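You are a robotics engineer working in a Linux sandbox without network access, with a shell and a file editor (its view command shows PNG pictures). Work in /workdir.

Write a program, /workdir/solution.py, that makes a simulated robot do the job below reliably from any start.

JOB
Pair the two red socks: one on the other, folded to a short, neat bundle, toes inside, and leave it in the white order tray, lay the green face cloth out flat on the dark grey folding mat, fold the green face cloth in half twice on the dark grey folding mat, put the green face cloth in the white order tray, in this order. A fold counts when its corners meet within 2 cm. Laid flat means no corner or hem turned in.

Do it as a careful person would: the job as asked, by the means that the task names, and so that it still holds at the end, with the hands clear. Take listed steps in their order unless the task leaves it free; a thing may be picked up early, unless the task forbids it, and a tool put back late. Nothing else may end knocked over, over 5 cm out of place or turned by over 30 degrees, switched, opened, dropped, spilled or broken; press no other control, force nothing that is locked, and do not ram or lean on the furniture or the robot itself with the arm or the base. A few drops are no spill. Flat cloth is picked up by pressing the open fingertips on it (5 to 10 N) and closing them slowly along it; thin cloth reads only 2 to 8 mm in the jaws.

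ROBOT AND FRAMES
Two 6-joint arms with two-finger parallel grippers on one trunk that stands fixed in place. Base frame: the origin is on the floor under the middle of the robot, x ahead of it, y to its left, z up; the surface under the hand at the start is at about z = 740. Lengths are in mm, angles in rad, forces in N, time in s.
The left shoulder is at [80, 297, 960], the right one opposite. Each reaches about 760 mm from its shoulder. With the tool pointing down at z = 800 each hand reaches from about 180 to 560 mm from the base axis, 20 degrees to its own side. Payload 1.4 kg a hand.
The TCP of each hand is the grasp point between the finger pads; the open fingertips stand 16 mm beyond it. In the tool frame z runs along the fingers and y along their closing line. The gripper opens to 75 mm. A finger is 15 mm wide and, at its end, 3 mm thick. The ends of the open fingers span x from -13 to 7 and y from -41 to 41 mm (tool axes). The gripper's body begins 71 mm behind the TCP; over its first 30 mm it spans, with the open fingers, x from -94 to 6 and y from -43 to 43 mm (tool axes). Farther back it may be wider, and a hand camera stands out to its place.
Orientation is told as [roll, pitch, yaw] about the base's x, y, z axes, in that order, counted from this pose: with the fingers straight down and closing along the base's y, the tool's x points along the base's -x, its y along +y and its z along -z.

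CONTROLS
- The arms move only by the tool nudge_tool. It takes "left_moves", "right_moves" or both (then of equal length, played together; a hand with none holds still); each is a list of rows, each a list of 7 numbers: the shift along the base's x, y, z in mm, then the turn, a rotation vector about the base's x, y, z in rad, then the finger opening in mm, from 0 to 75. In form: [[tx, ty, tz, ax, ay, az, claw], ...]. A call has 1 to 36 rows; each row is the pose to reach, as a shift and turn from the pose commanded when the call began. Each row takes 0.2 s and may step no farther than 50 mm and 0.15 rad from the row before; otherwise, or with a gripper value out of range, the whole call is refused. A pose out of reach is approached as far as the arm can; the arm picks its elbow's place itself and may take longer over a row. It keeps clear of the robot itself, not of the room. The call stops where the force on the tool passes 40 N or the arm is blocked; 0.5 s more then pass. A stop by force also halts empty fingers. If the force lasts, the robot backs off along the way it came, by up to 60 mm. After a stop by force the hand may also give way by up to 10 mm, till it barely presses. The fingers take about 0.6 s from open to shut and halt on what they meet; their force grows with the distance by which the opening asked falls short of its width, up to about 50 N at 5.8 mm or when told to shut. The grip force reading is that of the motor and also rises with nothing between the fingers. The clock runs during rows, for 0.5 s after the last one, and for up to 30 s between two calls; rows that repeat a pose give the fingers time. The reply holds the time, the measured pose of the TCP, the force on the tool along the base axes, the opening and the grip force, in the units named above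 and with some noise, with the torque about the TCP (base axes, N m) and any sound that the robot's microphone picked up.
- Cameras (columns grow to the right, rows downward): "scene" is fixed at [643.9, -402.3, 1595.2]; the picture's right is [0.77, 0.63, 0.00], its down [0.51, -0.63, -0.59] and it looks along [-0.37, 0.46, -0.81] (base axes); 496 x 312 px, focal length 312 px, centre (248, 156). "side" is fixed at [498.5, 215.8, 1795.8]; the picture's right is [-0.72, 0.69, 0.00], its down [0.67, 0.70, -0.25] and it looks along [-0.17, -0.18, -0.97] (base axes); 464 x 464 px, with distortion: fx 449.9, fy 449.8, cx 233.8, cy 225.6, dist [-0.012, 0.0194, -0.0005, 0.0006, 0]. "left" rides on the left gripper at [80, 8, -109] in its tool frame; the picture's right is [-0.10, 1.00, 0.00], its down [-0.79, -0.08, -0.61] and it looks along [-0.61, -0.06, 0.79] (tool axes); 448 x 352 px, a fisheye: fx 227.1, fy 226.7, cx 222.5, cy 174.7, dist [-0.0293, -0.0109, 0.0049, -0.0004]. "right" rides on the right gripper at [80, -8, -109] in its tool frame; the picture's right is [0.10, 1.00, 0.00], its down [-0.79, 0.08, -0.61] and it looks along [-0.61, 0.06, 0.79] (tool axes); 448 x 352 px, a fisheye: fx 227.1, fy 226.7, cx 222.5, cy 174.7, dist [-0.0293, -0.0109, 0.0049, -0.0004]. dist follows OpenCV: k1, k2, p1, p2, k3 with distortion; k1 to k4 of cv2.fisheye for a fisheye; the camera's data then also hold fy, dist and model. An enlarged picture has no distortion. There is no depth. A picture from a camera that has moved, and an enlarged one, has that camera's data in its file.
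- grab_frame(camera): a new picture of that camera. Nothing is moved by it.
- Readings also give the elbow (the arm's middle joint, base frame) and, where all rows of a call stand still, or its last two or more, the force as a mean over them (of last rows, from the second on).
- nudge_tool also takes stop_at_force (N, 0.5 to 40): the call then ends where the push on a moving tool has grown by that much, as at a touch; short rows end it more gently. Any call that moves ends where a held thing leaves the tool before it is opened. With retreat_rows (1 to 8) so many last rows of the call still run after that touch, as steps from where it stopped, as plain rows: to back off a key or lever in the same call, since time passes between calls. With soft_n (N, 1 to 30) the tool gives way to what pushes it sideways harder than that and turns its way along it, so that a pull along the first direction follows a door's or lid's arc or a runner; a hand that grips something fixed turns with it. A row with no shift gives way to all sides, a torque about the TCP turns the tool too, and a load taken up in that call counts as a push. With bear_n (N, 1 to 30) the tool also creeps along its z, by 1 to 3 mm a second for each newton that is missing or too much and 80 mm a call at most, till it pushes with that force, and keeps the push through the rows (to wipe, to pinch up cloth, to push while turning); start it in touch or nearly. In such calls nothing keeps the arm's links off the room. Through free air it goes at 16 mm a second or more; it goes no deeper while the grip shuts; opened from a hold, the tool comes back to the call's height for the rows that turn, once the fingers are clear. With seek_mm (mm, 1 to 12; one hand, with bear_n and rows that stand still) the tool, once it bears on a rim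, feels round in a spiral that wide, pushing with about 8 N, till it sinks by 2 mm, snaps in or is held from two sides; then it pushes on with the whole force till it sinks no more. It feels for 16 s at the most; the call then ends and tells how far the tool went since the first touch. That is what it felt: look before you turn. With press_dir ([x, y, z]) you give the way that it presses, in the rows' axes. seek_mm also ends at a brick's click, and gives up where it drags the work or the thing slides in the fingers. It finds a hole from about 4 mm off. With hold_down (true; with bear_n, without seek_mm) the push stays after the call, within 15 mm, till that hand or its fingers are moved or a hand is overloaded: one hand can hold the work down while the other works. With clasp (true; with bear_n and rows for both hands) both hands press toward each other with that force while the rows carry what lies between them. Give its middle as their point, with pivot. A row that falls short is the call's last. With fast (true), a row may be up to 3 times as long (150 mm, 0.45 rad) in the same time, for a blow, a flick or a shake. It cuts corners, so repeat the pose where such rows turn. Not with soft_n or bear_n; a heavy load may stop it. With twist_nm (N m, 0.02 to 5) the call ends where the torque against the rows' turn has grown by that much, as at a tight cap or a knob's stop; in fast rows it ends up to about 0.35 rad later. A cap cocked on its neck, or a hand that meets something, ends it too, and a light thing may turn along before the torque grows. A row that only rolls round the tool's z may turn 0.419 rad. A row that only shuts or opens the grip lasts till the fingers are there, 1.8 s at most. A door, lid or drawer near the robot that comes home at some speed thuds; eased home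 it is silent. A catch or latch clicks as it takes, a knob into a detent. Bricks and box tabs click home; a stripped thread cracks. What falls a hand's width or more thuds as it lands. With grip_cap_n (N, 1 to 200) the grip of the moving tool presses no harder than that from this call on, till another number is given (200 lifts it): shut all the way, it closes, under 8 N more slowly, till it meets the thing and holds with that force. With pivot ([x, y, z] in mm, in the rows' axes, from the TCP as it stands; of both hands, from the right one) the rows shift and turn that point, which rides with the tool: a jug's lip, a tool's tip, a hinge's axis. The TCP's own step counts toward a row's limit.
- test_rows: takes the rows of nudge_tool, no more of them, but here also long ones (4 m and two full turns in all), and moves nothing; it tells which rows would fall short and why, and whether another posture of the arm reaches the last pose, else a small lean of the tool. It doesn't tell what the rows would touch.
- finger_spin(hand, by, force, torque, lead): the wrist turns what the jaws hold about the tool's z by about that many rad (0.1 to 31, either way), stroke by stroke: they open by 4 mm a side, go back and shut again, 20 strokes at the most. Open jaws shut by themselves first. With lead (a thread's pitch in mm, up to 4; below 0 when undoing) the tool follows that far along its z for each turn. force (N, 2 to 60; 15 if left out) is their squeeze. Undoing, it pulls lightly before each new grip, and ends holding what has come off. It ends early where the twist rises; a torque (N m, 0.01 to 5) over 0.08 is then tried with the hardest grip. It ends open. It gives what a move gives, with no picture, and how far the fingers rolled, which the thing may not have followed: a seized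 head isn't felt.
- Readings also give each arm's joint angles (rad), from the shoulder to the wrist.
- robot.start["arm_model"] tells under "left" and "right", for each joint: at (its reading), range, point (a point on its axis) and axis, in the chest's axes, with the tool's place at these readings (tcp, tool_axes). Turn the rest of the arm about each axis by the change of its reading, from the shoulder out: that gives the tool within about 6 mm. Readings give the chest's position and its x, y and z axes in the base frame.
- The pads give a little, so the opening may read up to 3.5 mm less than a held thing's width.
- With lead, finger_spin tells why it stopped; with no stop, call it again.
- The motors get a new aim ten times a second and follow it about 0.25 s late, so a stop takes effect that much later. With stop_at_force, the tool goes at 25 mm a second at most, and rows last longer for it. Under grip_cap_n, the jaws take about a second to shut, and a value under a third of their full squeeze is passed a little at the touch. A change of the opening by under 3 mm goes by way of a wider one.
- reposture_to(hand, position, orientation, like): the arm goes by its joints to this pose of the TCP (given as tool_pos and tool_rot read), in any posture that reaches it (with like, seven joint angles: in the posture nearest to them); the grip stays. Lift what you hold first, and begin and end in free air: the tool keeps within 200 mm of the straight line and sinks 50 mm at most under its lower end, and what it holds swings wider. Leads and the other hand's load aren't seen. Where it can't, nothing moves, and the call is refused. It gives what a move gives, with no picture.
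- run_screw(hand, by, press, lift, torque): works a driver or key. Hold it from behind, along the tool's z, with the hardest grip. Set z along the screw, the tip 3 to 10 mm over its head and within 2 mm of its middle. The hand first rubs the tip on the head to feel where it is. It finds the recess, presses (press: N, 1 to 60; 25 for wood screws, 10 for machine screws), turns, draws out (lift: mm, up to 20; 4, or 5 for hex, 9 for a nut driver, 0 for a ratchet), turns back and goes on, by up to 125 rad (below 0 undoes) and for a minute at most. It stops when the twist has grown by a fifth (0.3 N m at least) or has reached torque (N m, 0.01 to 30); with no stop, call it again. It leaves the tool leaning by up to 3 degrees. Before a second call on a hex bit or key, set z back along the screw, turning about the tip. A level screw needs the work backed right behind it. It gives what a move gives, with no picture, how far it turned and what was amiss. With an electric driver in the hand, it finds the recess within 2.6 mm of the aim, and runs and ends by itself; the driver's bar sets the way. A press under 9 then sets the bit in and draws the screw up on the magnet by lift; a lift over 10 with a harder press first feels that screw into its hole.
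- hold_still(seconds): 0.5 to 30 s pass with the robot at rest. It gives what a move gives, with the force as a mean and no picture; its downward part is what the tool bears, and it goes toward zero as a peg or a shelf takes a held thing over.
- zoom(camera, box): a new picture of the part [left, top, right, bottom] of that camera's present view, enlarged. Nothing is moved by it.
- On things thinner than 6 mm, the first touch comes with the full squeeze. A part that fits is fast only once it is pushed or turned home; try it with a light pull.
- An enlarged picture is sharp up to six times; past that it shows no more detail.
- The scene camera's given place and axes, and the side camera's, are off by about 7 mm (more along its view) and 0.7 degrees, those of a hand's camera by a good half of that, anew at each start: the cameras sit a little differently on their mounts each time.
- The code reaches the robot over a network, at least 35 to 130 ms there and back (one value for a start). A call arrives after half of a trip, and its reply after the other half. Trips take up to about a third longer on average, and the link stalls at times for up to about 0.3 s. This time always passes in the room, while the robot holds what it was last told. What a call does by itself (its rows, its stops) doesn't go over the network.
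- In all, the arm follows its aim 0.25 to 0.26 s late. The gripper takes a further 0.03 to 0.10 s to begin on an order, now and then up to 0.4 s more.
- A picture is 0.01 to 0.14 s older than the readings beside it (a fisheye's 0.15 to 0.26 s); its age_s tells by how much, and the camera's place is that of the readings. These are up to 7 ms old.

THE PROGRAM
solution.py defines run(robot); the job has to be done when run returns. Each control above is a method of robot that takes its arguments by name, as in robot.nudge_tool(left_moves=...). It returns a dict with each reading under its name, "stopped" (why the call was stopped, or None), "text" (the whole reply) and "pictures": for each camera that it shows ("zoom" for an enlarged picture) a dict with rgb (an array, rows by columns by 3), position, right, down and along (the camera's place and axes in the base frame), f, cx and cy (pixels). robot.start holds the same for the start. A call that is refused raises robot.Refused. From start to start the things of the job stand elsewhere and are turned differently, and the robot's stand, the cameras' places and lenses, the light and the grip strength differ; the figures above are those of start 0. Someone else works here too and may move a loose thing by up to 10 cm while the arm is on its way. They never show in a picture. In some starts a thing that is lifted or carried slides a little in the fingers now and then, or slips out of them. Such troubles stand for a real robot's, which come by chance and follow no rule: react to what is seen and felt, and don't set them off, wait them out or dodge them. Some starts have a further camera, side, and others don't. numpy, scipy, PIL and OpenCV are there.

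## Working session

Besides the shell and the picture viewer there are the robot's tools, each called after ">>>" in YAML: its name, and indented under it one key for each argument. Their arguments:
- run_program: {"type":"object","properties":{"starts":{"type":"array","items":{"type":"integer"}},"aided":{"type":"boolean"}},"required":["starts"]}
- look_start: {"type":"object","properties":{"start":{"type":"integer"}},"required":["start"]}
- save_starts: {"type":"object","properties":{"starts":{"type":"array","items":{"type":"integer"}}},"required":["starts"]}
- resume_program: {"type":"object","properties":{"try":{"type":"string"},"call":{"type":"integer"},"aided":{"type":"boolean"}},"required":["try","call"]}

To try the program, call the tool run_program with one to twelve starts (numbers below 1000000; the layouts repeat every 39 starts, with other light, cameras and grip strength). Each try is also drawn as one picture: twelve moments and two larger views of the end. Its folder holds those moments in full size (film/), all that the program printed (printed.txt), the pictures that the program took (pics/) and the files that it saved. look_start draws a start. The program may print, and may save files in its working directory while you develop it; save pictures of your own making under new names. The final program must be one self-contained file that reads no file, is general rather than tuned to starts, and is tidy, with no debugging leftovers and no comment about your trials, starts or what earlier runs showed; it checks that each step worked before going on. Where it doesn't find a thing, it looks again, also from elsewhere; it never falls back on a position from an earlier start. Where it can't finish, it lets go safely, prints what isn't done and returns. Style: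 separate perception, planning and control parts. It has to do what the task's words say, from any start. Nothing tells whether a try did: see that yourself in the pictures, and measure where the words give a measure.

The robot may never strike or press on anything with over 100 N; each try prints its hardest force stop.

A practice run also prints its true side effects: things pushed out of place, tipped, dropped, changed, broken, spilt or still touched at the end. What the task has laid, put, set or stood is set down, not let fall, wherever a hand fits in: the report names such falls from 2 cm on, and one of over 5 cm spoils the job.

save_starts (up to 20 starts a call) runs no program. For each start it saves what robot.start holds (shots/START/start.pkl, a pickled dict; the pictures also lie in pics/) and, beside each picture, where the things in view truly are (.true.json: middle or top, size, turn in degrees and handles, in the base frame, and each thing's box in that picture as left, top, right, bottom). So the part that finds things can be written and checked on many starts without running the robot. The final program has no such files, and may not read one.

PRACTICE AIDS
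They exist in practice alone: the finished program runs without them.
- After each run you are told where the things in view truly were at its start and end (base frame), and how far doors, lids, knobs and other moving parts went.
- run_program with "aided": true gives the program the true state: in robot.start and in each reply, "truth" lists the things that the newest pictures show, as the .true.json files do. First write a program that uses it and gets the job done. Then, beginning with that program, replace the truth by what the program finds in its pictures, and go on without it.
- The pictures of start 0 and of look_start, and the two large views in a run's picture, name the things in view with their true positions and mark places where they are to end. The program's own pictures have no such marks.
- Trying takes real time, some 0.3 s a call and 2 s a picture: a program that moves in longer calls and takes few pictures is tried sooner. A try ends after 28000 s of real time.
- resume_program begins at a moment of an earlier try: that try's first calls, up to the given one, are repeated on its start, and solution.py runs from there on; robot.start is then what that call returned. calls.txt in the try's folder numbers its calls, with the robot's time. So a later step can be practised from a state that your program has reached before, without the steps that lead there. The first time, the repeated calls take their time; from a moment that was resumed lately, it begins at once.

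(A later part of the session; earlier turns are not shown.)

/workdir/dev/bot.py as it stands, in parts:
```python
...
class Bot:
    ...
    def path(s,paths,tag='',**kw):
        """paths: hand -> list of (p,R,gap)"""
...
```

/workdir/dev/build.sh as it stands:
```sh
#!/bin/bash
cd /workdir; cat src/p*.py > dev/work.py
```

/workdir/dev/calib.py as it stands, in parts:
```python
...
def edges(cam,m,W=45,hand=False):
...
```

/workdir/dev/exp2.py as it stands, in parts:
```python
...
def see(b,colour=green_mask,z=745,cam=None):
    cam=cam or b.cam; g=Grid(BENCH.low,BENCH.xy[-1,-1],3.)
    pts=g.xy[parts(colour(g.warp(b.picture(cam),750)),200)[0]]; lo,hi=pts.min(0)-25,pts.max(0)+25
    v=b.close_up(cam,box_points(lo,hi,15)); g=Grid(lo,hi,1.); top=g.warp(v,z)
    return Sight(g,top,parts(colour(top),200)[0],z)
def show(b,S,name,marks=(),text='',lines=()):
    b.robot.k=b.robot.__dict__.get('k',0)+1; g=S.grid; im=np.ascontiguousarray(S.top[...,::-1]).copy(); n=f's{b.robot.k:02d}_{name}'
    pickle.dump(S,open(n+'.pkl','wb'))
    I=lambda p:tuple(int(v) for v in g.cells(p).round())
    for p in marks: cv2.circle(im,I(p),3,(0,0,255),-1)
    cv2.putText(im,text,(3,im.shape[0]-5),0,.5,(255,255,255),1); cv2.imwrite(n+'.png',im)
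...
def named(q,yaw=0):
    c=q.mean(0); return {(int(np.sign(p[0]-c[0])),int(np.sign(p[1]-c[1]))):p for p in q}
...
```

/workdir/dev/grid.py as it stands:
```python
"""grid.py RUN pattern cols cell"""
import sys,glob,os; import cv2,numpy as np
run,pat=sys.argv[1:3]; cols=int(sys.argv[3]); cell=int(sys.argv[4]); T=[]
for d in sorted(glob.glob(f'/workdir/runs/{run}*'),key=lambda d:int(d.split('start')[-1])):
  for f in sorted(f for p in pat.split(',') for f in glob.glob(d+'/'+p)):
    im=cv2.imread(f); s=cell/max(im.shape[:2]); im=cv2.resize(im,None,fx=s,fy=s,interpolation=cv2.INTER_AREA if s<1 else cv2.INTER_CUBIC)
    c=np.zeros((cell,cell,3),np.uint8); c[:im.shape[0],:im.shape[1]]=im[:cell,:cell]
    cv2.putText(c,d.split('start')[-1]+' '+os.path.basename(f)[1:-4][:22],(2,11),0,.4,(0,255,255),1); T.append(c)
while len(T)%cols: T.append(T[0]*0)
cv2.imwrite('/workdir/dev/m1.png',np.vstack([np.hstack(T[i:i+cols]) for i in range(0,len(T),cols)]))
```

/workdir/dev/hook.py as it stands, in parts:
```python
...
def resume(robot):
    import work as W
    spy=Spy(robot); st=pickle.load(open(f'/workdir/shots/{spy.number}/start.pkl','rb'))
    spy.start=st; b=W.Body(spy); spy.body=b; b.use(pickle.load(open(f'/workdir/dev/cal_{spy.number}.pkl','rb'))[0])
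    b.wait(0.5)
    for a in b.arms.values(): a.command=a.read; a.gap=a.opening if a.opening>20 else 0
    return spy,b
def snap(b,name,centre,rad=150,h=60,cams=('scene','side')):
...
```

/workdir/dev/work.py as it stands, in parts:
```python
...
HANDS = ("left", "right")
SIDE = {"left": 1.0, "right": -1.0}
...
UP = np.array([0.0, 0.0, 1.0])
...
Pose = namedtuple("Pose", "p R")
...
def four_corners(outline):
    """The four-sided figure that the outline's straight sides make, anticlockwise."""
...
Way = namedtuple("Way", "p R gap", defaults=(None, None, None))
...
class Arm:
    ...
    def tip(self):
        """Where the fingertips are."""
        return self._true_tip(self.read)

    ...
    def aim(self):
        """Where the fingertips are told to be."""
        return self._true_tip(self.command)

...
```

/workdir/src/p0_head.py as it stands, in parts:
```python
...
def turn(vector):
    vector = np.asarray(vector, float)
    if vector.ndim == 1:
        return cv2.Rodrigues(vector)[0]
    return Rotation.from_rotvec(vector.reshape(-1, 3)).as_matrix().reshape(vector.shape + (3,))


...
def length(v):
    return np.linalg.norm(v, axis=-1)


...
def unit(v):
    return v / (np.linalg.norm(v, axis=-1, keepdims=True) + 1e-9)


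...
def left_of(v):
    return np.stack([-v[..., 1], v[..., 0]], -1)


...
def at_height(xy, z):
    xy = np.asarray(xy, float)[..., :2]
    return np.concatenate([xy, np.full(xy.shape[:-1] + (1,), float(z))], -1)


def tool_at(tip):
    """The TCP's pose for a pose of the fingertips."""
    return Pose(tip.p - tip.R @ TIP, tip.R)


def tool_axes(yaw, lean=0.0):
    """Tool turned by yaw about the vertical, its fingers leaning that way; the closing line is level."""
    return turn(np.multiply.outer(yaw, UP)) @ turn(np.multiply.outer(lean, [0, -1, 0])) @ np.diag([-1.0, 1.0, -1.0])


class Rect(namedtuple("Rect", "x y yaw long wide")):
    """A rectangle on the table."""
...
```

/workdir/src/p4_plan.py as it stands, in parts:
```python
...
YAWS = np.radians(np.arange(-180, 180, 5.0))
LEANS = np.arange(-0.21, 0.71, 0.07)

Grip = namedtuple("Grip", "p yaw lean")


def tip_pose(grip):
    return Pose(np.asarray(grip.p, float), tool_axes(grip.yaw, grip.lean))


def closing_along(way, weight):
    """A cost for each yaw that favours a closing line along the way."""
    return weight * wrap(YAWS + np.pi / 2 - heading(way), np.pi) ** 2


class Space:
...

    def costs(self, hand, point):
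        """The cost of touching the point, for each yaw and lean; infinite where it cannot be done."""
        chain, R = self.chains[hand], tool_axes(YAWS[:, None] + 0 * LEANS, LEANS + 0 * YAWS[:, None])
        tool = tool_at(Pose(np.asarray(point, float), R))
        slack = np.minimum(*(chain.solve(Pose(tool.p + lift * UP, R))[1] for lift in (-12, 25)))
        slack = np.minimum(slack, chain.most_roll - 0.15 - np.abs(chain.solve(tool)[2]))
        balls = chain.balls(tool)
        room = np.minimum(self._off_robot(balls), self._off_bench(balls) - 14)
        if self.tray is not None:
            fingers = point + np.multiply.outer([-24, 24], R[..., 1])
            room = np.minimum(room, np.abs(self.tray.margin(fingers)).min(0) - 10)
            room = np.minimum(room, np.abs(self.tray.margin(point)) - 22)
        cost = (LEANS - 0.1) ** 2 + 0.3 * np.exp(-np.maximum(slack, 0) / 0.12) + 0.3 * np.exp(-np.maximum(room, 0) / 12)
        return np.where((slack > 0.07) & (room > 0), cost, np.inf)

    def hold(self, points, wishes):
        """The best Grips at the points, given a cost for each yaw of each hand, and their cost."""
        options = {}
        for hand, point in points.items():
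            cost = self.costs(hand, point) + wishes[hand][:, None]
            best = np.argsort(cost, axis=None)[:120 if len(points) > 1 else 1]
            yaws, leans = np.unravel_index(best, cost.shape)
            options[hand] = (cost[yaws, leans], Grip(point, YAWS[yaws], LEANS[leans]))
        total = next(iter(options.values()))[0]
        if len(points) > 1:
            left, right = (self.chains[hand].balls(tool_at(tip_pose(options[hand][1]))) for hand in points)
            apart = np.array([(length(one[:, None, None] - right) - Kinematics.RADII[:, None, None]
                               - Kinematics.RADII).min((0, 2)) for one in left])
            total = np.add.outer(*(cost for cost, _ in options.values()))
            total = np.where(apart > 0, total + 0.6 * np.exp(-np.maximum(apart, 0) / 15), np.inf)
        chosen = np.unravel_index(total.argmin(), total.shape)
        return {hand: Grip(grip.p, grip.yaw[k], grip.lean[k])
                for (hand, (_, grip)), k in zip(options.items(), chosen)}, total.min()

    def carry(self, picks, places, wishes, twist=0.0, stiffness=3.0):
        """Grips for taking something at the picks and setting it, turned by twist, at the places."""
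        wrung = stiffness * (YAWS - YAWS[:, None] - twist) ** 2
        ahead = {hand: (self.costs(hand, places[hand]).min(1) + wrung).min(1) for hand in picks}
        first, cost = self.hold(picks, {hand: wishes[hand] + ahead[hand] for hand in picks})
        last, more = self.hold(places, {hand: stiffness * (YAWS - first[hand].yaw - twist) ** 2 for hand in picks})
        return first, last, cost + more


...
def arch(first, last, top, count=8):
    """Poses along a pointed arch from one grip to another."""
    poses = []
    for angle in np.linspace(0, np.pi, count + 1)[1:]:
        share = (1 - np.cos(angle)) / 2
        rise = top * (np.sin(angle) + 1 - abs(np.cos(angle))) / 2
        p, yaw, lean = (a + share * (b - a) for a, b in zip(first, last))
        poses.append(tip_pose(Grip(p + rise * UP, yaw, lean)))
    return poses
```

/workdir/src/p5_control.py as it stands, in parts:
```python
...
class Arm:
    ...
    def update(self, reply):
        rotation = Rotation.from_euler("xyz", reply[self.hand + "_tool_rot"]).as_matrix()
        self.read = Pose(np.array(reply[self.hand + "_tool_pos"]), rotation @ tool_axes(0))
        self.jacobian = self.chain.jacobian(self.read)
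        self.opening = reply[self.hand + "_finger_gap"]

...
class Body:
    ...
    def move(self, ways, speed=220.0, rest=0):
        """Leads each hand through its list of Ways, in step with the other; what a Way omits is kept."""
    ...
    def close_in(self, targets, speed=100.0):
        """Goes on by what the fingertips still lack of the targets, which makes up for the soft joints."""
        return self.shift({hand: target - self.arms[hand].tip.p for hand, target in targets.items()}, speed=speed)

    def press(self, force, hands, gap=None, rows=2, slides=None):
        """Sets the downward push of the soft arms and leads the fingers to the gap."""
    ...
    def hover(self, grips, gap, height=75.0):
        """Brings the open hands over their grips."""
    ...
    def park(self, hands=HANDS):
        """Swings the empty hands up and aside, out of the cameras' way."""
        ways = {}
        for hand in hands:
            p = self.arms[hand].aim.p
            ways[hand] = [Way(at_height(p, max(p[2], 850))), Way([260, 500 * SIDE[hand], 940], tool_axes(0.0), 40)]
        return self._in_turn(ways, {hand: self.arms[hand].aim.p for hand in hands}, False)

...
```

View /workdir/dev/m1.png

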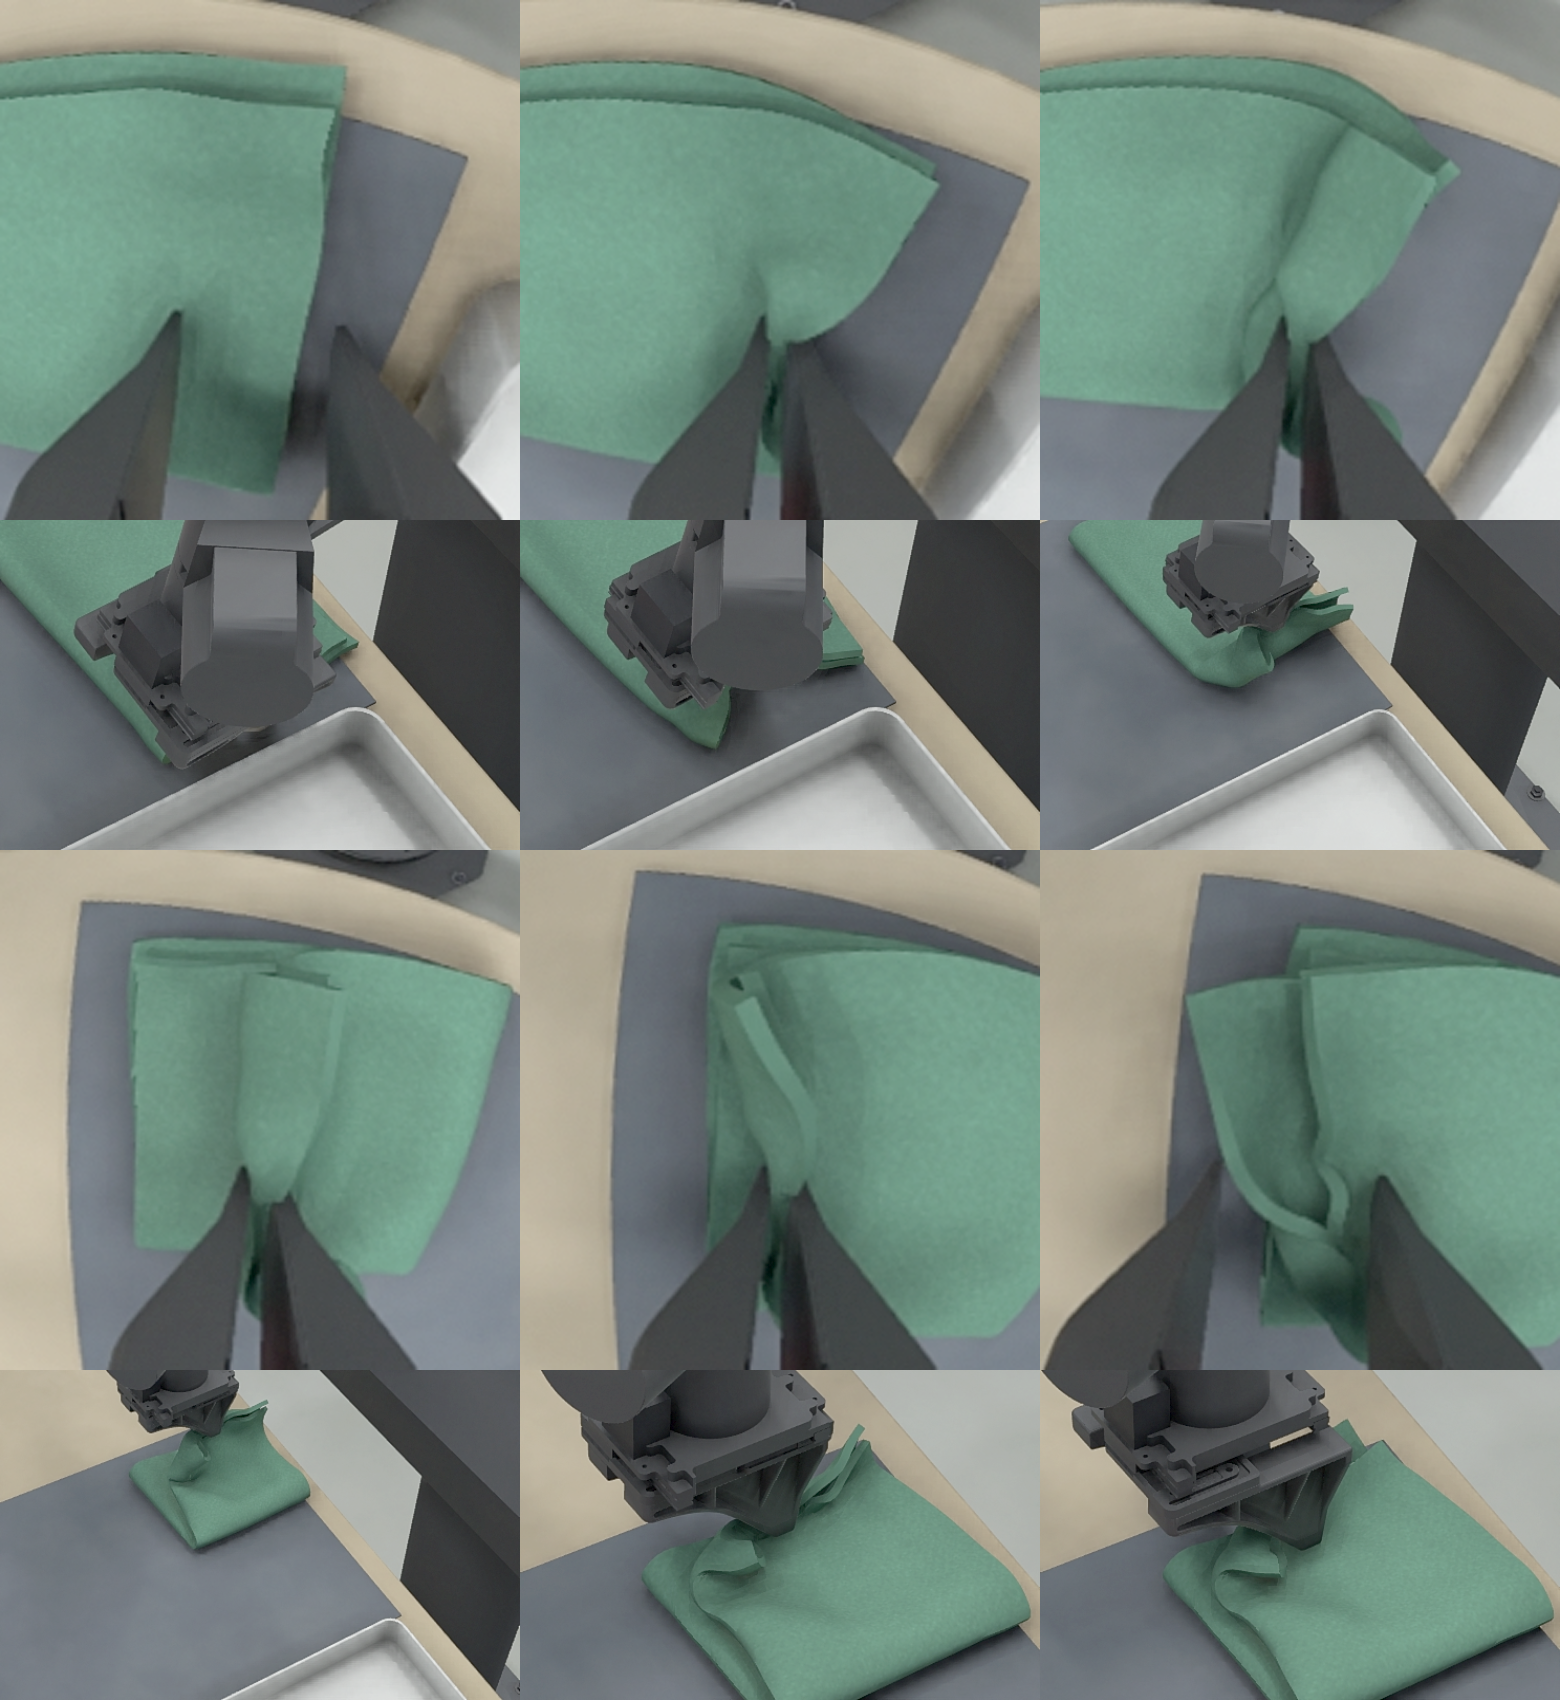

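```bash
cd /workdir && python - <<'EOF'
s=open('src/p4_plan.py').read()
s=s.replace('''Grip = namedtuple("Grip", "p yaw lean")


def tip_pose(grip):
    return Pose(np.asarray(grip.p, float), tool_axes(grip.yaw, grip.lean))
''','''LEVEL = np.zeros(3)

Grip = namedtuple("Grip", "p yaw lean tilt", defaults=(LEVEL,))


def tip_pose(grip):
    return Pose(np.asarray(grip.p, float), turn(grip.tilt) @ tool_axes(grip.yaw, grip.lean))


def tilted(way, angle):
    """The turn that tips the top of a hand toward the way."""
    return np.r_[left_of(way[:2]), 0] * angle
''')
s=s.replace('''    def costs(self, hand, point):
        """The cost of touching the point, for each yaw and lean; infinite where it cannot be done."""
        chain, R = self.chains[hand], tool_axes(YAWS[:, None] + 0 * LEANS, LEANS + 0 * YAWS[:, None])
        tool = tool_at(Pose(np.asarray(point, float), R))''','''    def costs(self, hand, point, tilt=LEVEL):
        """The cost of touching the point, for each yaw and lean; infinite where it cannot be done."""
        chain, (_, R) = self.chains[hand], tip_pose(Grip(point, *np.meshgrid(YAWS, LEANS, indexing="ij"), tilt))
        tool = tool_at(Pose(np.asarray(point, float), R))''')
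s=s.replace('''    def hold(self, points, wishes):''','''    def hold(self, points, wishes, tilt=LEVEL):''')
s=s.replace('''cost = self.costs(hand, point) + wishes[hand][:, None]''','''cost = self.costs(hand, point, tilt) + wishes[hand][:, None]''')
s=s.replace('''Grip(point, YAWS[yaws], LEANS[leans]))''','''Grip(point, YAWS[yaws], LEANS[leans], tilt))''')
s=s.replace('''Grip(grip.p, grip.yaw[k], grip.lean[k])''','''Grip(grip.p, grip.yaw[k], grip.lean[k], tilt)''')
s=s.replace('''twist=0.0, stiffness=3.0):''','''twist=0.0, stiffness=3.0, tilts=(LEVEL, LEVEL)):''')
s=s.replace('''self.costs(hand, places[hand]).min(1)''','''self.costs(hand, places[hand], tilts[1]).min(1)''')
s=s.replace('''{hand: wishes[hand] + ahead[hand] for hand in picks})''','''{hand: wishes[hand] + ahead[hand] for hand in picks}, tilts[0])''')
s=s.replace('''twist) ** 2 for hand in picks})
        return first''','''twist) ** 2 for hand in picks},
                               tilts[1])
        return first''')
s=s.replace('''        p, yaw, lean = (a + share * (b - a) for a, b in zip(first, last))
        poses.append(tip_pose(Grip(p + rise * UP, yaw, lean)))''','''        p, *attitude = (a + share * (b - a) for a, b in zip(first, last))
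        poses.append(tip_pose(Grip(p + rise * UP, *attitude)))''')
open('src/p4_plan.py','w').write(s)
EOF
dev/build.sh
cat > dev/exp3.py <<'EOF'
from exp2 import *
def eye(b,name,p,rad=70,cams=('scene',)):
    if b.eyes: snap(b,name,p,rad,40,cams)
class V(dict):
    __getattr__=dict.get
def edge_take(b,G,out,v,name='p'):
    """G: grips at the inner finger's point"""
    span=v.depth+v.margin; gap=span/np.cos(v.tilt); o=np.r_[out,0]
    C={h:G[h]._replace(p=G[h].p+o*span/2) for h in G}
    if b.hover(C,gap): b.park(); return None
    b.move({h:[Way(C[h].p+(22+gap/2*v.tilt)*UP)] for h in G},rest=1)
    b.close_in({h:C[h].p+UP*(1+gap/2*np.sin(v.tilt)) for h in G}); b.press(v.force,G)
    h0=b.watch if b.watch in G else list(G)[0]
    b.press(v.force,G,0,7,{h:-out*span/2*v.share for h in G}); b.press(0,G)
    eye(b,name+'shut',C[h0].p,cams=(h0,))
    return {h:G[h]._replace(p=at_height(b.arms[h].tip.p,742)) for h in G}
def fold3(b,S,edges,places,v,name='f'):
    out=unit(sum(edges[h]-places[h] for h in edges)); o=np.r_[out,0]
    picks={h:at_height(p-out*v.depth,742) for h,p in edges.items()}; T={h:at_height(places[h]+out*(v.depth-v.over),v.z) for h in edges}
    f,e,cost=b.space.carry(picks,T,{h:closing_along(out,2.) for h in edges},tilts=(tilted(out,v.tilt),tilted(-out,v.back)))
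    b.robot.log('fold',round(cost,2),{h:np.degrees([f[h].yaw,f[h].lean,e[h].yaw,e[h].lean]) for h in f},picks)
    if not np.isfinite(cost): return False
    g=edge_take(b,f,out,v,name)
    if not g: return False
    b.robot.log('tip-pick',{h:g[h].p-f[h].p for h in f})
    A={h:arch(g[h],e[h]._replace(p=e[h].p+UP*8),length(e[h].p-f[h].p)/2+v.top) for h in f}
    h0=b.watch if b.watch in f else list(f)[0]
    b.move({h:[Way(*p) for p in A[h][:2]] for h in f},speed=120,rest=1)
    b.robot.log('took',[b.arms[h].opening for h in f])
    b.move({h:[Way(*p) for p in A[h][2:]] for h in f},speed=[150]*4+[120]*2,rest=1)
    b.close_in(T); b.robot.log('at',{h:b.arms[h].tip.p-T[h] for h in f},[b.arms[h].opening for h in f])
    eye(b,name+'at',e[h0].p,cams=('scene',h0))
    front=-o*np.cos(v.back)-UP*np.sin(v.back); axis=-o*np.sin(v.back)+UP*np.cos(v.back)
    b.move({h:[Way(b.arms[h].aim.p+UP*v.rise+front*v.open/2*v.sweep,gap=v.open)] for h in f},speed=80)
    eye(b,name+'open',e[h0].p,cams=(h0,))
    b.move({h:[Way(b.arms[h].aim.p-o*v.away+axis*15),Way(b.arms[h].aim.p-o*v.away+axis*50)] for h in f},speed=150)
    b.park(list(f)); return True
def first(b,tag='f1',**k):
    v=V(depth=24,margin=9,tilt=.05,iy=16,share=1.,top=-5,over=0,force=6,z=752,back=0,rise=2,open=33,sweep=1,away=20); v.update(k)
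    S=see(b,cam='side',z=744); Q=named(four_corners(S.outline))
    P=lambda sx,s:Q[sx,s]+unit(Q[sx,-s]-Q[sx,s])*v.iy
    ok=fold3(b,S,{h:P(1,SIDE[h]) for h in HANDS},{h:P(-1,SIDE[h]) for h in HANDS},v,tag); report(b,tag,Q,746); return ok
def second(b,tag='f2',**k):
    v=V(depth=32,margin=12,tilt=.15,ix=0,share=1.,top=-5,over=0,force=6,z=762,back=.55,rise=3,open=30,sweep=-1,away=10,s=1); v.update(k)
    S=see(b,cam='side',z=747); Q=named(four_corners(S.outline)); s=v.s
    P=lambda s:(Q[1,s]+Q[-1,s])/2+unit(Q[1,s]-Q[-1,s])*v.ix; out=unit(P(s)-P(-s))
    h=min(HANDS,key=lambda h:b.space.carry({h:at_height(P(s)-out*v.depth,742)},{h:at_height(P(-s)+out*v.depth,v.z)},{h:closing_along(out,2)},tilts=(tilted(out,v.tilt),tilted(-out,v.back)))[2])
    ok=fold3(b,S,{h:P(s)},{h:P(-s)},v,tag); report(b,tag,Q,749); return ok
def report(b,tag,Q,z):
    for cam in ('side','scene'):
        S=see(b,cam=cam,z=z); q=four_corners(S.outline); sides=length(q-np.roll(q,1,0))
        show(b,S,tag+'R'+cam,list(Q.values()),' '.join(f'{v:.0f}' for v in sides))
def counter():
    f='/workdir/dev/counter'; n=int(open(f).read()); open(f,'w').write(str(n+1)); return n
EOF
echo 0 > dev/counter
cat > solution.py <<'EOF'
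import sys; sys.path.insert(0,'/workdir/dev')
from exp3 import *
def run(robot):
    spy,b=resume(robot); b.cam='side'; n=counter()
    b.space.tray=Rect(*(b.calibration.mat.centre+[0,285]),0,340,210)
    b.watch='left' if b.plain['scene'].position[1]>0 else 'right'
    v1=[dict(top=-20),dict(top=-20,z=758,rise=5,sweep=0,away=15),dict(top=-35,z=758,rise=5,back=.3,sweep=0,away=10),dict(top=-20,z=765,rise=5,sweep=0,open=44,away=10)][n%4]
    v2=[dict(top=-20),dict(top=-20,depth=22),dict(top=-20,back=0,z=785,over=-10,open=60,sweep=0,away=0),dict(top=-20,depth=22,tilt=.45)][n%4]
    spy.log(n,v1,v2); b.eyes=False
    first(b,**v1); b.eyes=True; second(b,**v2)
EOF
```

```text
(no output)
```

>>> resume_program:
  try: "011_start2"
  call: 76

```text
start 2: the program ran to its end; ended at 183 s after 41 calls; force stops 0; side effects: none; picture: runs/014_start2/film.png
truly, at the start (base frame, mm): white order tray top [450.0, 265.0, 744.0], turned 90.0 degrees; red sock middle [387.0, -20.0, 746.0]; red sock middle [537.0, -40.0, 746.0]; green face cloth middle [414.0, -303.0, 760.0]; dark grey folding mat top [450.0, -20.0, 742.0], turned 90.0 degrees; white order tray middle [450.0, 265.0, 760.0], turned -90.0 degrees; brown folding box lid flap middle [430.0, -507.0, 741.0], turned to 0.0 degrees (shut 90.0, open 0.0)
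truly, at the end (base frame, mm): white order tray top [450.0, 265.0, 744.0], turned 90.0 degrees; red sock middle [326.0, 401.0, 753.0]; red sock middle [381.0, 425.0, 762.0]; green face cloth middle [334.0, -93.0, 755.0]; dark grey folding mat top [450.0, -20.0, 742.0], turned 90.0 degrees; brown folding box left lid wing middle [328.0, -597.0, 741.0], turned to 0.0 degrees (shut 90.0, open 0.0); brown folding box lid flap middle [430.0, -507.0, 741.0], turned to 0.0 degrees (shut 90.0, open 0.0); brown folding box lid middle [430.0, -600.0, 741.0], turned to 0.0 degrees (shut 90.0, open 0.0); brown folding box left back ear middle [317.0, -699.0, 741.0], turned to 0.0 degrees (shut 90.0, open 0.0); brown folding box back wall middle [430.0, -698.0, 741.0], turned to -0.0 degrees (shut 90.0, open 0.0); brown folding box right lid wing middle [532.0, -597.0, 741.0], turned to 0.0 degrees (shut 90.0, open 0.0); blue t-shirt middle [504.0, 670.0, 742.0]; white order tray middle [450.0, 265.0, 760.0], turned -90.0 degrees; brown folding box left side middle [317.0, -802.0, 741.0], turned to -0.0 degrees (shut 90.0, open 0.0); brown folding box right back ear middle [543.0, -699.0, 741.0], turned to 0.0 degrees (shut 90.0, open 0.0); brown folding box middle [430.0, -802.0, 741.0], turned 0.0 degrees
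truly, parts that move: brown folding box lid flap turns from 90 (shut) to 0 (open) degrees: 0 at the start, 0 to 0 on the way, 0 at the end; brown folding box left lid wing turns from 90 (shut) to 0 (open) degrees: 0 at the start, 0 to 0 on the way, 0 at the end; brown folding box lid turns from 90 (shut) to 0 (open) degrees: 0 at the start, 0 to 0 on the way, 0 at the end; brown folding box left back ear turns from 90 (shut) to 0 (open) degrees: 0 at the start, 0 to 0 on the way, 0 at the end; brown folding box back wall turns from 90 (shut) to 0 (open) degrees: -0 at the start, -0 to -0 on the way, -0 at the end; brown folding box right lid wing turns from 90 (shut) to 0 (open) degrees: 0 at the start, 0 to 0 on the way, 0 at the end; brown folding box left side turns from 90 (shut) to 0 (open) degrees: -0 at the start, -0 to -0 on the way, -0 at the end; brown folding box right back ear turns from 90 (shut) to 0 (open) degrees: 0 at the start, 0 to 0 on the way, 0 at the end
```

>>> resume_program:
  try: "011_start2"
  call: 76

```text
start 2: the program ran to its end; ended at 183 s after 41 calls; force stops 0; side effects: none; picture: runs/015_start2/film.png
truly, at the start (base frame, mm): white order tray top [450.0, 265.0, 744.0], turned 90.0 degrees; red sock middle [387.0, -20.0, 746.0]; red sock middle [537.0, -40.0, 746.0]; green face cloth middle [414.0, -303.0, 760.0]; dark grey folding mat top [450.0, -20.0, 742.0], turned 90.0 degrees; white order tray middle [450.0, 265.0, 760.0], turned -90.0 degrees; brown folding box lid flap middle [430.0, -507.0, 741.0], turned to 0.0 degrees (shut 90.0, open 0.0)
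truly, at the end (base frame, mm): white order tray top [450.0, 265.0, 744.0], turned 90.0 degrees; red sock middle [326.0, 401.0, 753.0]; red sock middle [381.0, 425.0, 762.0]; green face cloth middle [337.0, -89.0, 754.0]; dark grey folding mat top [450.0, -20.0, 742.0], turned 90.0 degrees; brown folding box left lid wing middle [328.0, -597.0, 741.0], turned to 0.0 degrees (shut 90.0, open 0.0); brown folding box lid flap middle [430.0, -507.0, 741.0], turned to 0.0 degrees (shut 90.0, open 0.0); brown folding box lid middle [430.0, -600.0, 741.0], turned to 0.0 degrees (shut 90.0, open 0.0); brown folding box left back ear middle [317.0, -699.0, 741.0], turned to 0.0 degrees (shut 90.0, open 0.0); brown folding box back wall middle [430.0, -698.0, 741.0], turned to -0.0 degrees (shut 90.0, open 0.0); brown folding box right lid wing middle [532.0, -597.0, 741.0], turned to 0.0 degrees (shut 90.0, open 0.0); blue t-shirt middle [504.0, 670.0, 742.0]; white order tray middle [450.0, 265.0, 760.0], turned -90.0 degrees; brown folding box left side middle [317.0, -802.0, 741.0], turned to -0.0 degrees (shut 90.0, open 0.0); brown folding box right back ear middle [543.0, -699.0, 741.0], turned to 0.0 degrees (shut 90.0, open 0.0); brown folding box middle [430.0, -802.0, 741.0], turned 0.0 degrees
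truly, parts that move: brown folding box lid flap turns from 90 (shut) to 0 (open) degrees: 0 at the start, 0 to 0 on the way, 0 at the end; brown folding box left lid wing turns from 90 (shut) to 0 (open) degrees: 0 at the start, 0 to 0 on the way, 0 at the end; brown folding box lid turns from 90 (shut) to 0 (open) degrees: 0 at the start, 0 to 0 on the way, 0 at the end; brown folding box left back ear turns from 90 (shut) to 0 (open) degrees: 0 at the start, 0 to 0 on the way, 0 at the end; brown folding box back wall turns from 90 (shut) to 0 (open) degrees: -0 at the start, -0 to -0 on the way, -0 at the end; brown folding box right lid wing turns from 90 (shut) to 0 (open) degrees: 0 at the start, 0 to 0 on the way, 0 at the end; brown folding box left side turns from 90 (shut) to 0 (open) degrees: -0 at the start, -0 to -0 on the way, -0 at the end; brown folding box right back ear turns from 90 (shut) to 0 (open) degrees: 0 at the start, 0 to 0 on the way, 0 at the end
```

>>> resume_program:
  try: "011_start2"
  call: 76

```text
start 2: the program ran to its end; ended at 170 s after 27 calls; force stops 0; side effects: none; picture: runs/016_start2/film.png
truly, at the start (base frame, mm): white order tray top [450.0, 265.0, 744.0], turned 90.0 degrees; red sock middle [387.0, -20.0, 746.0]; red sock middle [537.0, -40.0, 746.0]; green face cloth middle [414.0, -303.0, 760.0]; dark grey folding mat top [450.0, -20.0, 742.0], turned 90.0 degrees; white order tray middle [450.0, 265.0, 760.0], turned -90.0 degrees; brown folding box lid flap middle [430.0, -507.0, 741.0], turned to 0.0 degrees (shut 90.0, open 0.0)
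truly, at the end (base frame, mm): white order tray top [450.0, 265.0, 744.0], turned 90.0 degrees; red sock middle [326.0, 401.0, 753.0]; red sock middle [381.0, 425.0, 762.0]; green face cloth middle [363.0, 6.0, 749.0]; dark grey folding mat top [450.0, -20.0, 742.0], turned 90.0 degrees; brown folding box left lid wing middle [328.0, -597.0, 741.0], turned to 0.0 degrees (shut 90.0, open 0.0); brown folding box lid flap middle [430.0, -507.0, 741.0], turned to 0.0 degrees (shut 90.0, open 0.0); brown folding box lid middle [430.0, -600.0, 741.0], turned to 0.0 degrees (shut 90.0, open 0.0); brown folding box left back ear middle [317.0, -699.0, 741.0], turned to 0.0 degrees (shut 90.0, open 0.0); brown folding box back wall middle [430.0, -698.0, 741.0], turned to -0.0 degrees (shut 90.0, open 0.0); brown folding box right lid wing middle [532.0, -597.0, 741.0], turned to 0.0 degrees (shut 90.0, open 0.0); blue t-shirt middle [504.0, 670.0, 742.0]; white order tray middle [450.0, 265.0, 760.0], turned -90.0 degrees; brown folding box left side middle [317.0, -802.0, 741.0], turned to -0.0 degrees (shut 90.0, open 0.0); brown folding box middle [430.0, -802.0, 741.0], turned 0.0 degrees; brown folding box right back ear middle [543.0, -699.0, 741.0], turned to 0.0 degrees (shut 90.0, open 0.0)
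truly, parts that move: brown folding box lid flap turns from 90 (shut) to 0 (open) degrees: 0 at the start, 0 to 0 on the way, 0 at the end; brown folding box left lid wing turns from 90 (shut) to 0 (open) degrees: 0 at the start, 0 to 0 on the way, 0 at the end; brown folding box lid turns from 90 (shut) to 0 (open) degrees: 0 at the start, 0 to 0 on the way, 0 at the end; brown folding box left back ear turns from 90 (shut) to 0 (open) degrees: 0 at the start, 0 to 0 on the way, 0 at the end; brown folding box back wall turns from 90 (shut) to 0 (open) degrees: -0 at the start, -0 to -0 on the way, -0 at the end; brown folding box right lid wing turns from 90 (shut) to 0 (open) degrees: 0 at the start, 0 to 0 on the way, 0 at the end; brown folding box left side turns from 90 (shut) to 0 (open) degrees: -0 at the start, -0 to -0 on the way, -0 at the end; brown folding box right back ear turns from 90 (shut) to 0 (open) degrees: 0 at the start, 0 to 0 on the way, 0 at the end
```

>>> resume_program:
  try: "011_start2"
  call: 76

```text
start 2: the program ran to its end; ended at 183 s after 41 calls; force stops 0; side effects: none; picture: runs/017_start2/film.png
truly, at the start (base frame, mm): white order tray top [450.0, 265.0, 744.0], turned 90.0 degrees; red sock middle [387.0, -20.0, 746.0]; red sock middle [537.0, -40.0, 746.0]; green face cloth middle [414.0, -303.0, 760.0]; dark grey folding mat top [450.0, -20.0, 742.0], turned 90.0 degrees; white order tray middle [450.0, 265.0, 760.0], turned -90.0 degrees; brown folding box lid flap middle [430.0, -507.0, 741.0], turned to 0.0 degrees (shut 90.0, open 0.0)
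truly, at the end (base frame, mm): white order tray top [450.0, 265.0, 744.0], turned 90.0 degrees; red sock middle [326.0, 401.0, 753.0]; red sock middle [381.0, 425.0, 762.0]; green face cloth middle [327.0, -75.0, 754.0]; dark grey folding mat top [450.0, -20.0, 742.0], turned 90.0 degrees; brown folding box left lid wing middle [328.0, -597.0, 741.0], turned to 0.0 degrees (shut 90.0, open 0.0); brown folding box lid flap middle [430.0, -507.0, 741.0], turned to 0.0 degrees (shut 90.0, open 0.0); brown folding box lid middle [430.0, -600.0, 741.0], turned to 0.0 degrees (shut 90.0, open 0.0); brown folding box left back ear middle [317.0, -699.0, 741.0], turned to 0.0 degrees (shut 90.0, open 0.0); brown folding box back wall middle [430.0, -698.0, 741.0], turned to -0.0 degrees (shut 90.0, open 0.0); brown folding box right lid wing middle [532.0, -597.0, 741.0], turned to 0.0 degrees (shut 90.0, open 0.0); blue t-shirt middle [504.0, 670.0, 742.0]; white order tray middle [450.0, 265.0, 760.0], turned -90.0 degrees; brown folding box left side middle [317.0, -802.0, 741.0], turned to -0.0 degrees (shut 90.0, open 0.0); brown folding box right back ear middle [543.0, -699.0, 741.0], turned to 0.0 degrees (shut 90.0, open 0.0); brown folding box middle [430.0, -802.0, 741.0], turned 0.0 degrees
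truly, parts that move: brown folding box lid flap turns from 90 (shut) to 0 (open) degrees: 0 at the start, 0 to 0 on the way, 0 at the end; brown folding box left lid wing turns from 90 (shut) to 0 (open) degrees: 0 at the start, 0 to 0 on the way, 0 at the end; brown folding box lid turns from 90 (shut) to 0 (open) degrees: 0 at the start, 0 to 0 on the way, 0 at the end; brown folding box left back ear turns from 90 (shut) to 0 (open) degrees: 0 at the start, 0 to 0 on the way, 0 at the end; brown folding box back wall turns from 90 (shut) to 0 (open) degrees: -0 at the start, -0 to -0 on the way, -0 at the end; brown folding box right lid wing turns from 90 (shut) to 0 (open) degrees: 0 at the start, 0 to 0 on the way, 0 at the end; brown folding box left side turns from 90 (shut) to 0 (open) degrees: -0 at the start, -0 to -0 on the way, -0 at the end; brown folding box right back ear turns from 90 (shut) to 0 (open) degrees: 0 at the start, 0 to 0 on the way, 0 at the end
```

```bash
cd /workdir; grep -h "took\|tip-pick\|^fold\|!" runs/01[4-7]_start2/log.txt | cut -c1-170; python dev/grid.py "01[4-7]" "s*f1Rside.png,s*f2*.png" 7 280
```

```text
fold 0.13 {'left': array([-90.,  12., -90.,  12.]), 'right': array([90.,  8., 90., 12.])} {'left': array([514.3, 101.2, 742. ]), 'right': array([ 529.4, -143.4,  742. ])}
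tip-pick {'left': array([5. , 0.2, 0. ]), 'right': array([10.7, -0.6,  0. ])}
took [2.5, 4.4]
fold 0.08 {'right': array([0., 8., 0., 4.])} {'right': array([320.2,  85.1, 742. ])}
tip-pick {'right': array([-1.4,  8.8,  0. ])}
took [5.6]
fold 0.13 {'left': array([-90.,  12., -90.,  12.]), 'right': array([90.,  8., 90., 12.])} {'left': array([514.3, 101.2, 742. ]), 'right': array([ 529.4, -143.4,  742. ])}
tip-pick {'left': array([ 5.8, -0.2,  0. ]), 'right': array([10.9, -0.9,  0. ])}
took [2.5, 2.4]
fold 0.08 {'right': array([ 0., 12.,  0.,  4.])} {'right': array([327.2,  94.9, 742. ])}
tip-pick {'right': array([ 0.8, 10.9,  0. ])}
took [3.7]
fold 0.21 {'left': array([-85.,  12., -85.,  12.]), 'right': array([90.,  8., 90., 12.])} {'left': array([514.3, 101.2, 742. ]), 'right': array([ 529.4, -143.4,  742. ])}
tip-pick {'left': array([ 8.3, -0.3,  0. ]), 'right': array([15.7,  0.4,  0. ])}
took [3.9, 0.0]
fold 0.06 {'right': array([20.,  8., 20.,  8.])} {'right': array([324.6,  95.9, 742. ])}
#22 [165|40] nudge  R19 [326.1 115.6 874.9] Fz=-0.1 g=43.7/0 !right hand out of reach,: row 16 (row 16: joint 4 at its end (1 is at the shoulder); short by 6.0 mm and 0.0
fold 0.13 {'left': array([-90.,  12., -90.,  12.]), 'right': array([90.,  8., 90., 12.])} {'left': array([514.3, 101.2, 742. ]), 'right': array([ 529.4, -143.4,  742. ])}
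tip-pick {'left': array([ 6. , -0.7,  0. ]), 'right': array([11. , -1.3,  0. ])}
took [2.4, 4.0]
fold 0.55 {'right': array([15. , 28.1, 15. ,  4. ])} {'right': array([325.7,  94.4, 742. ])}
tip-pick {'right': array([ 4.2, 10.1,  0. ])}
took [2.5]
```

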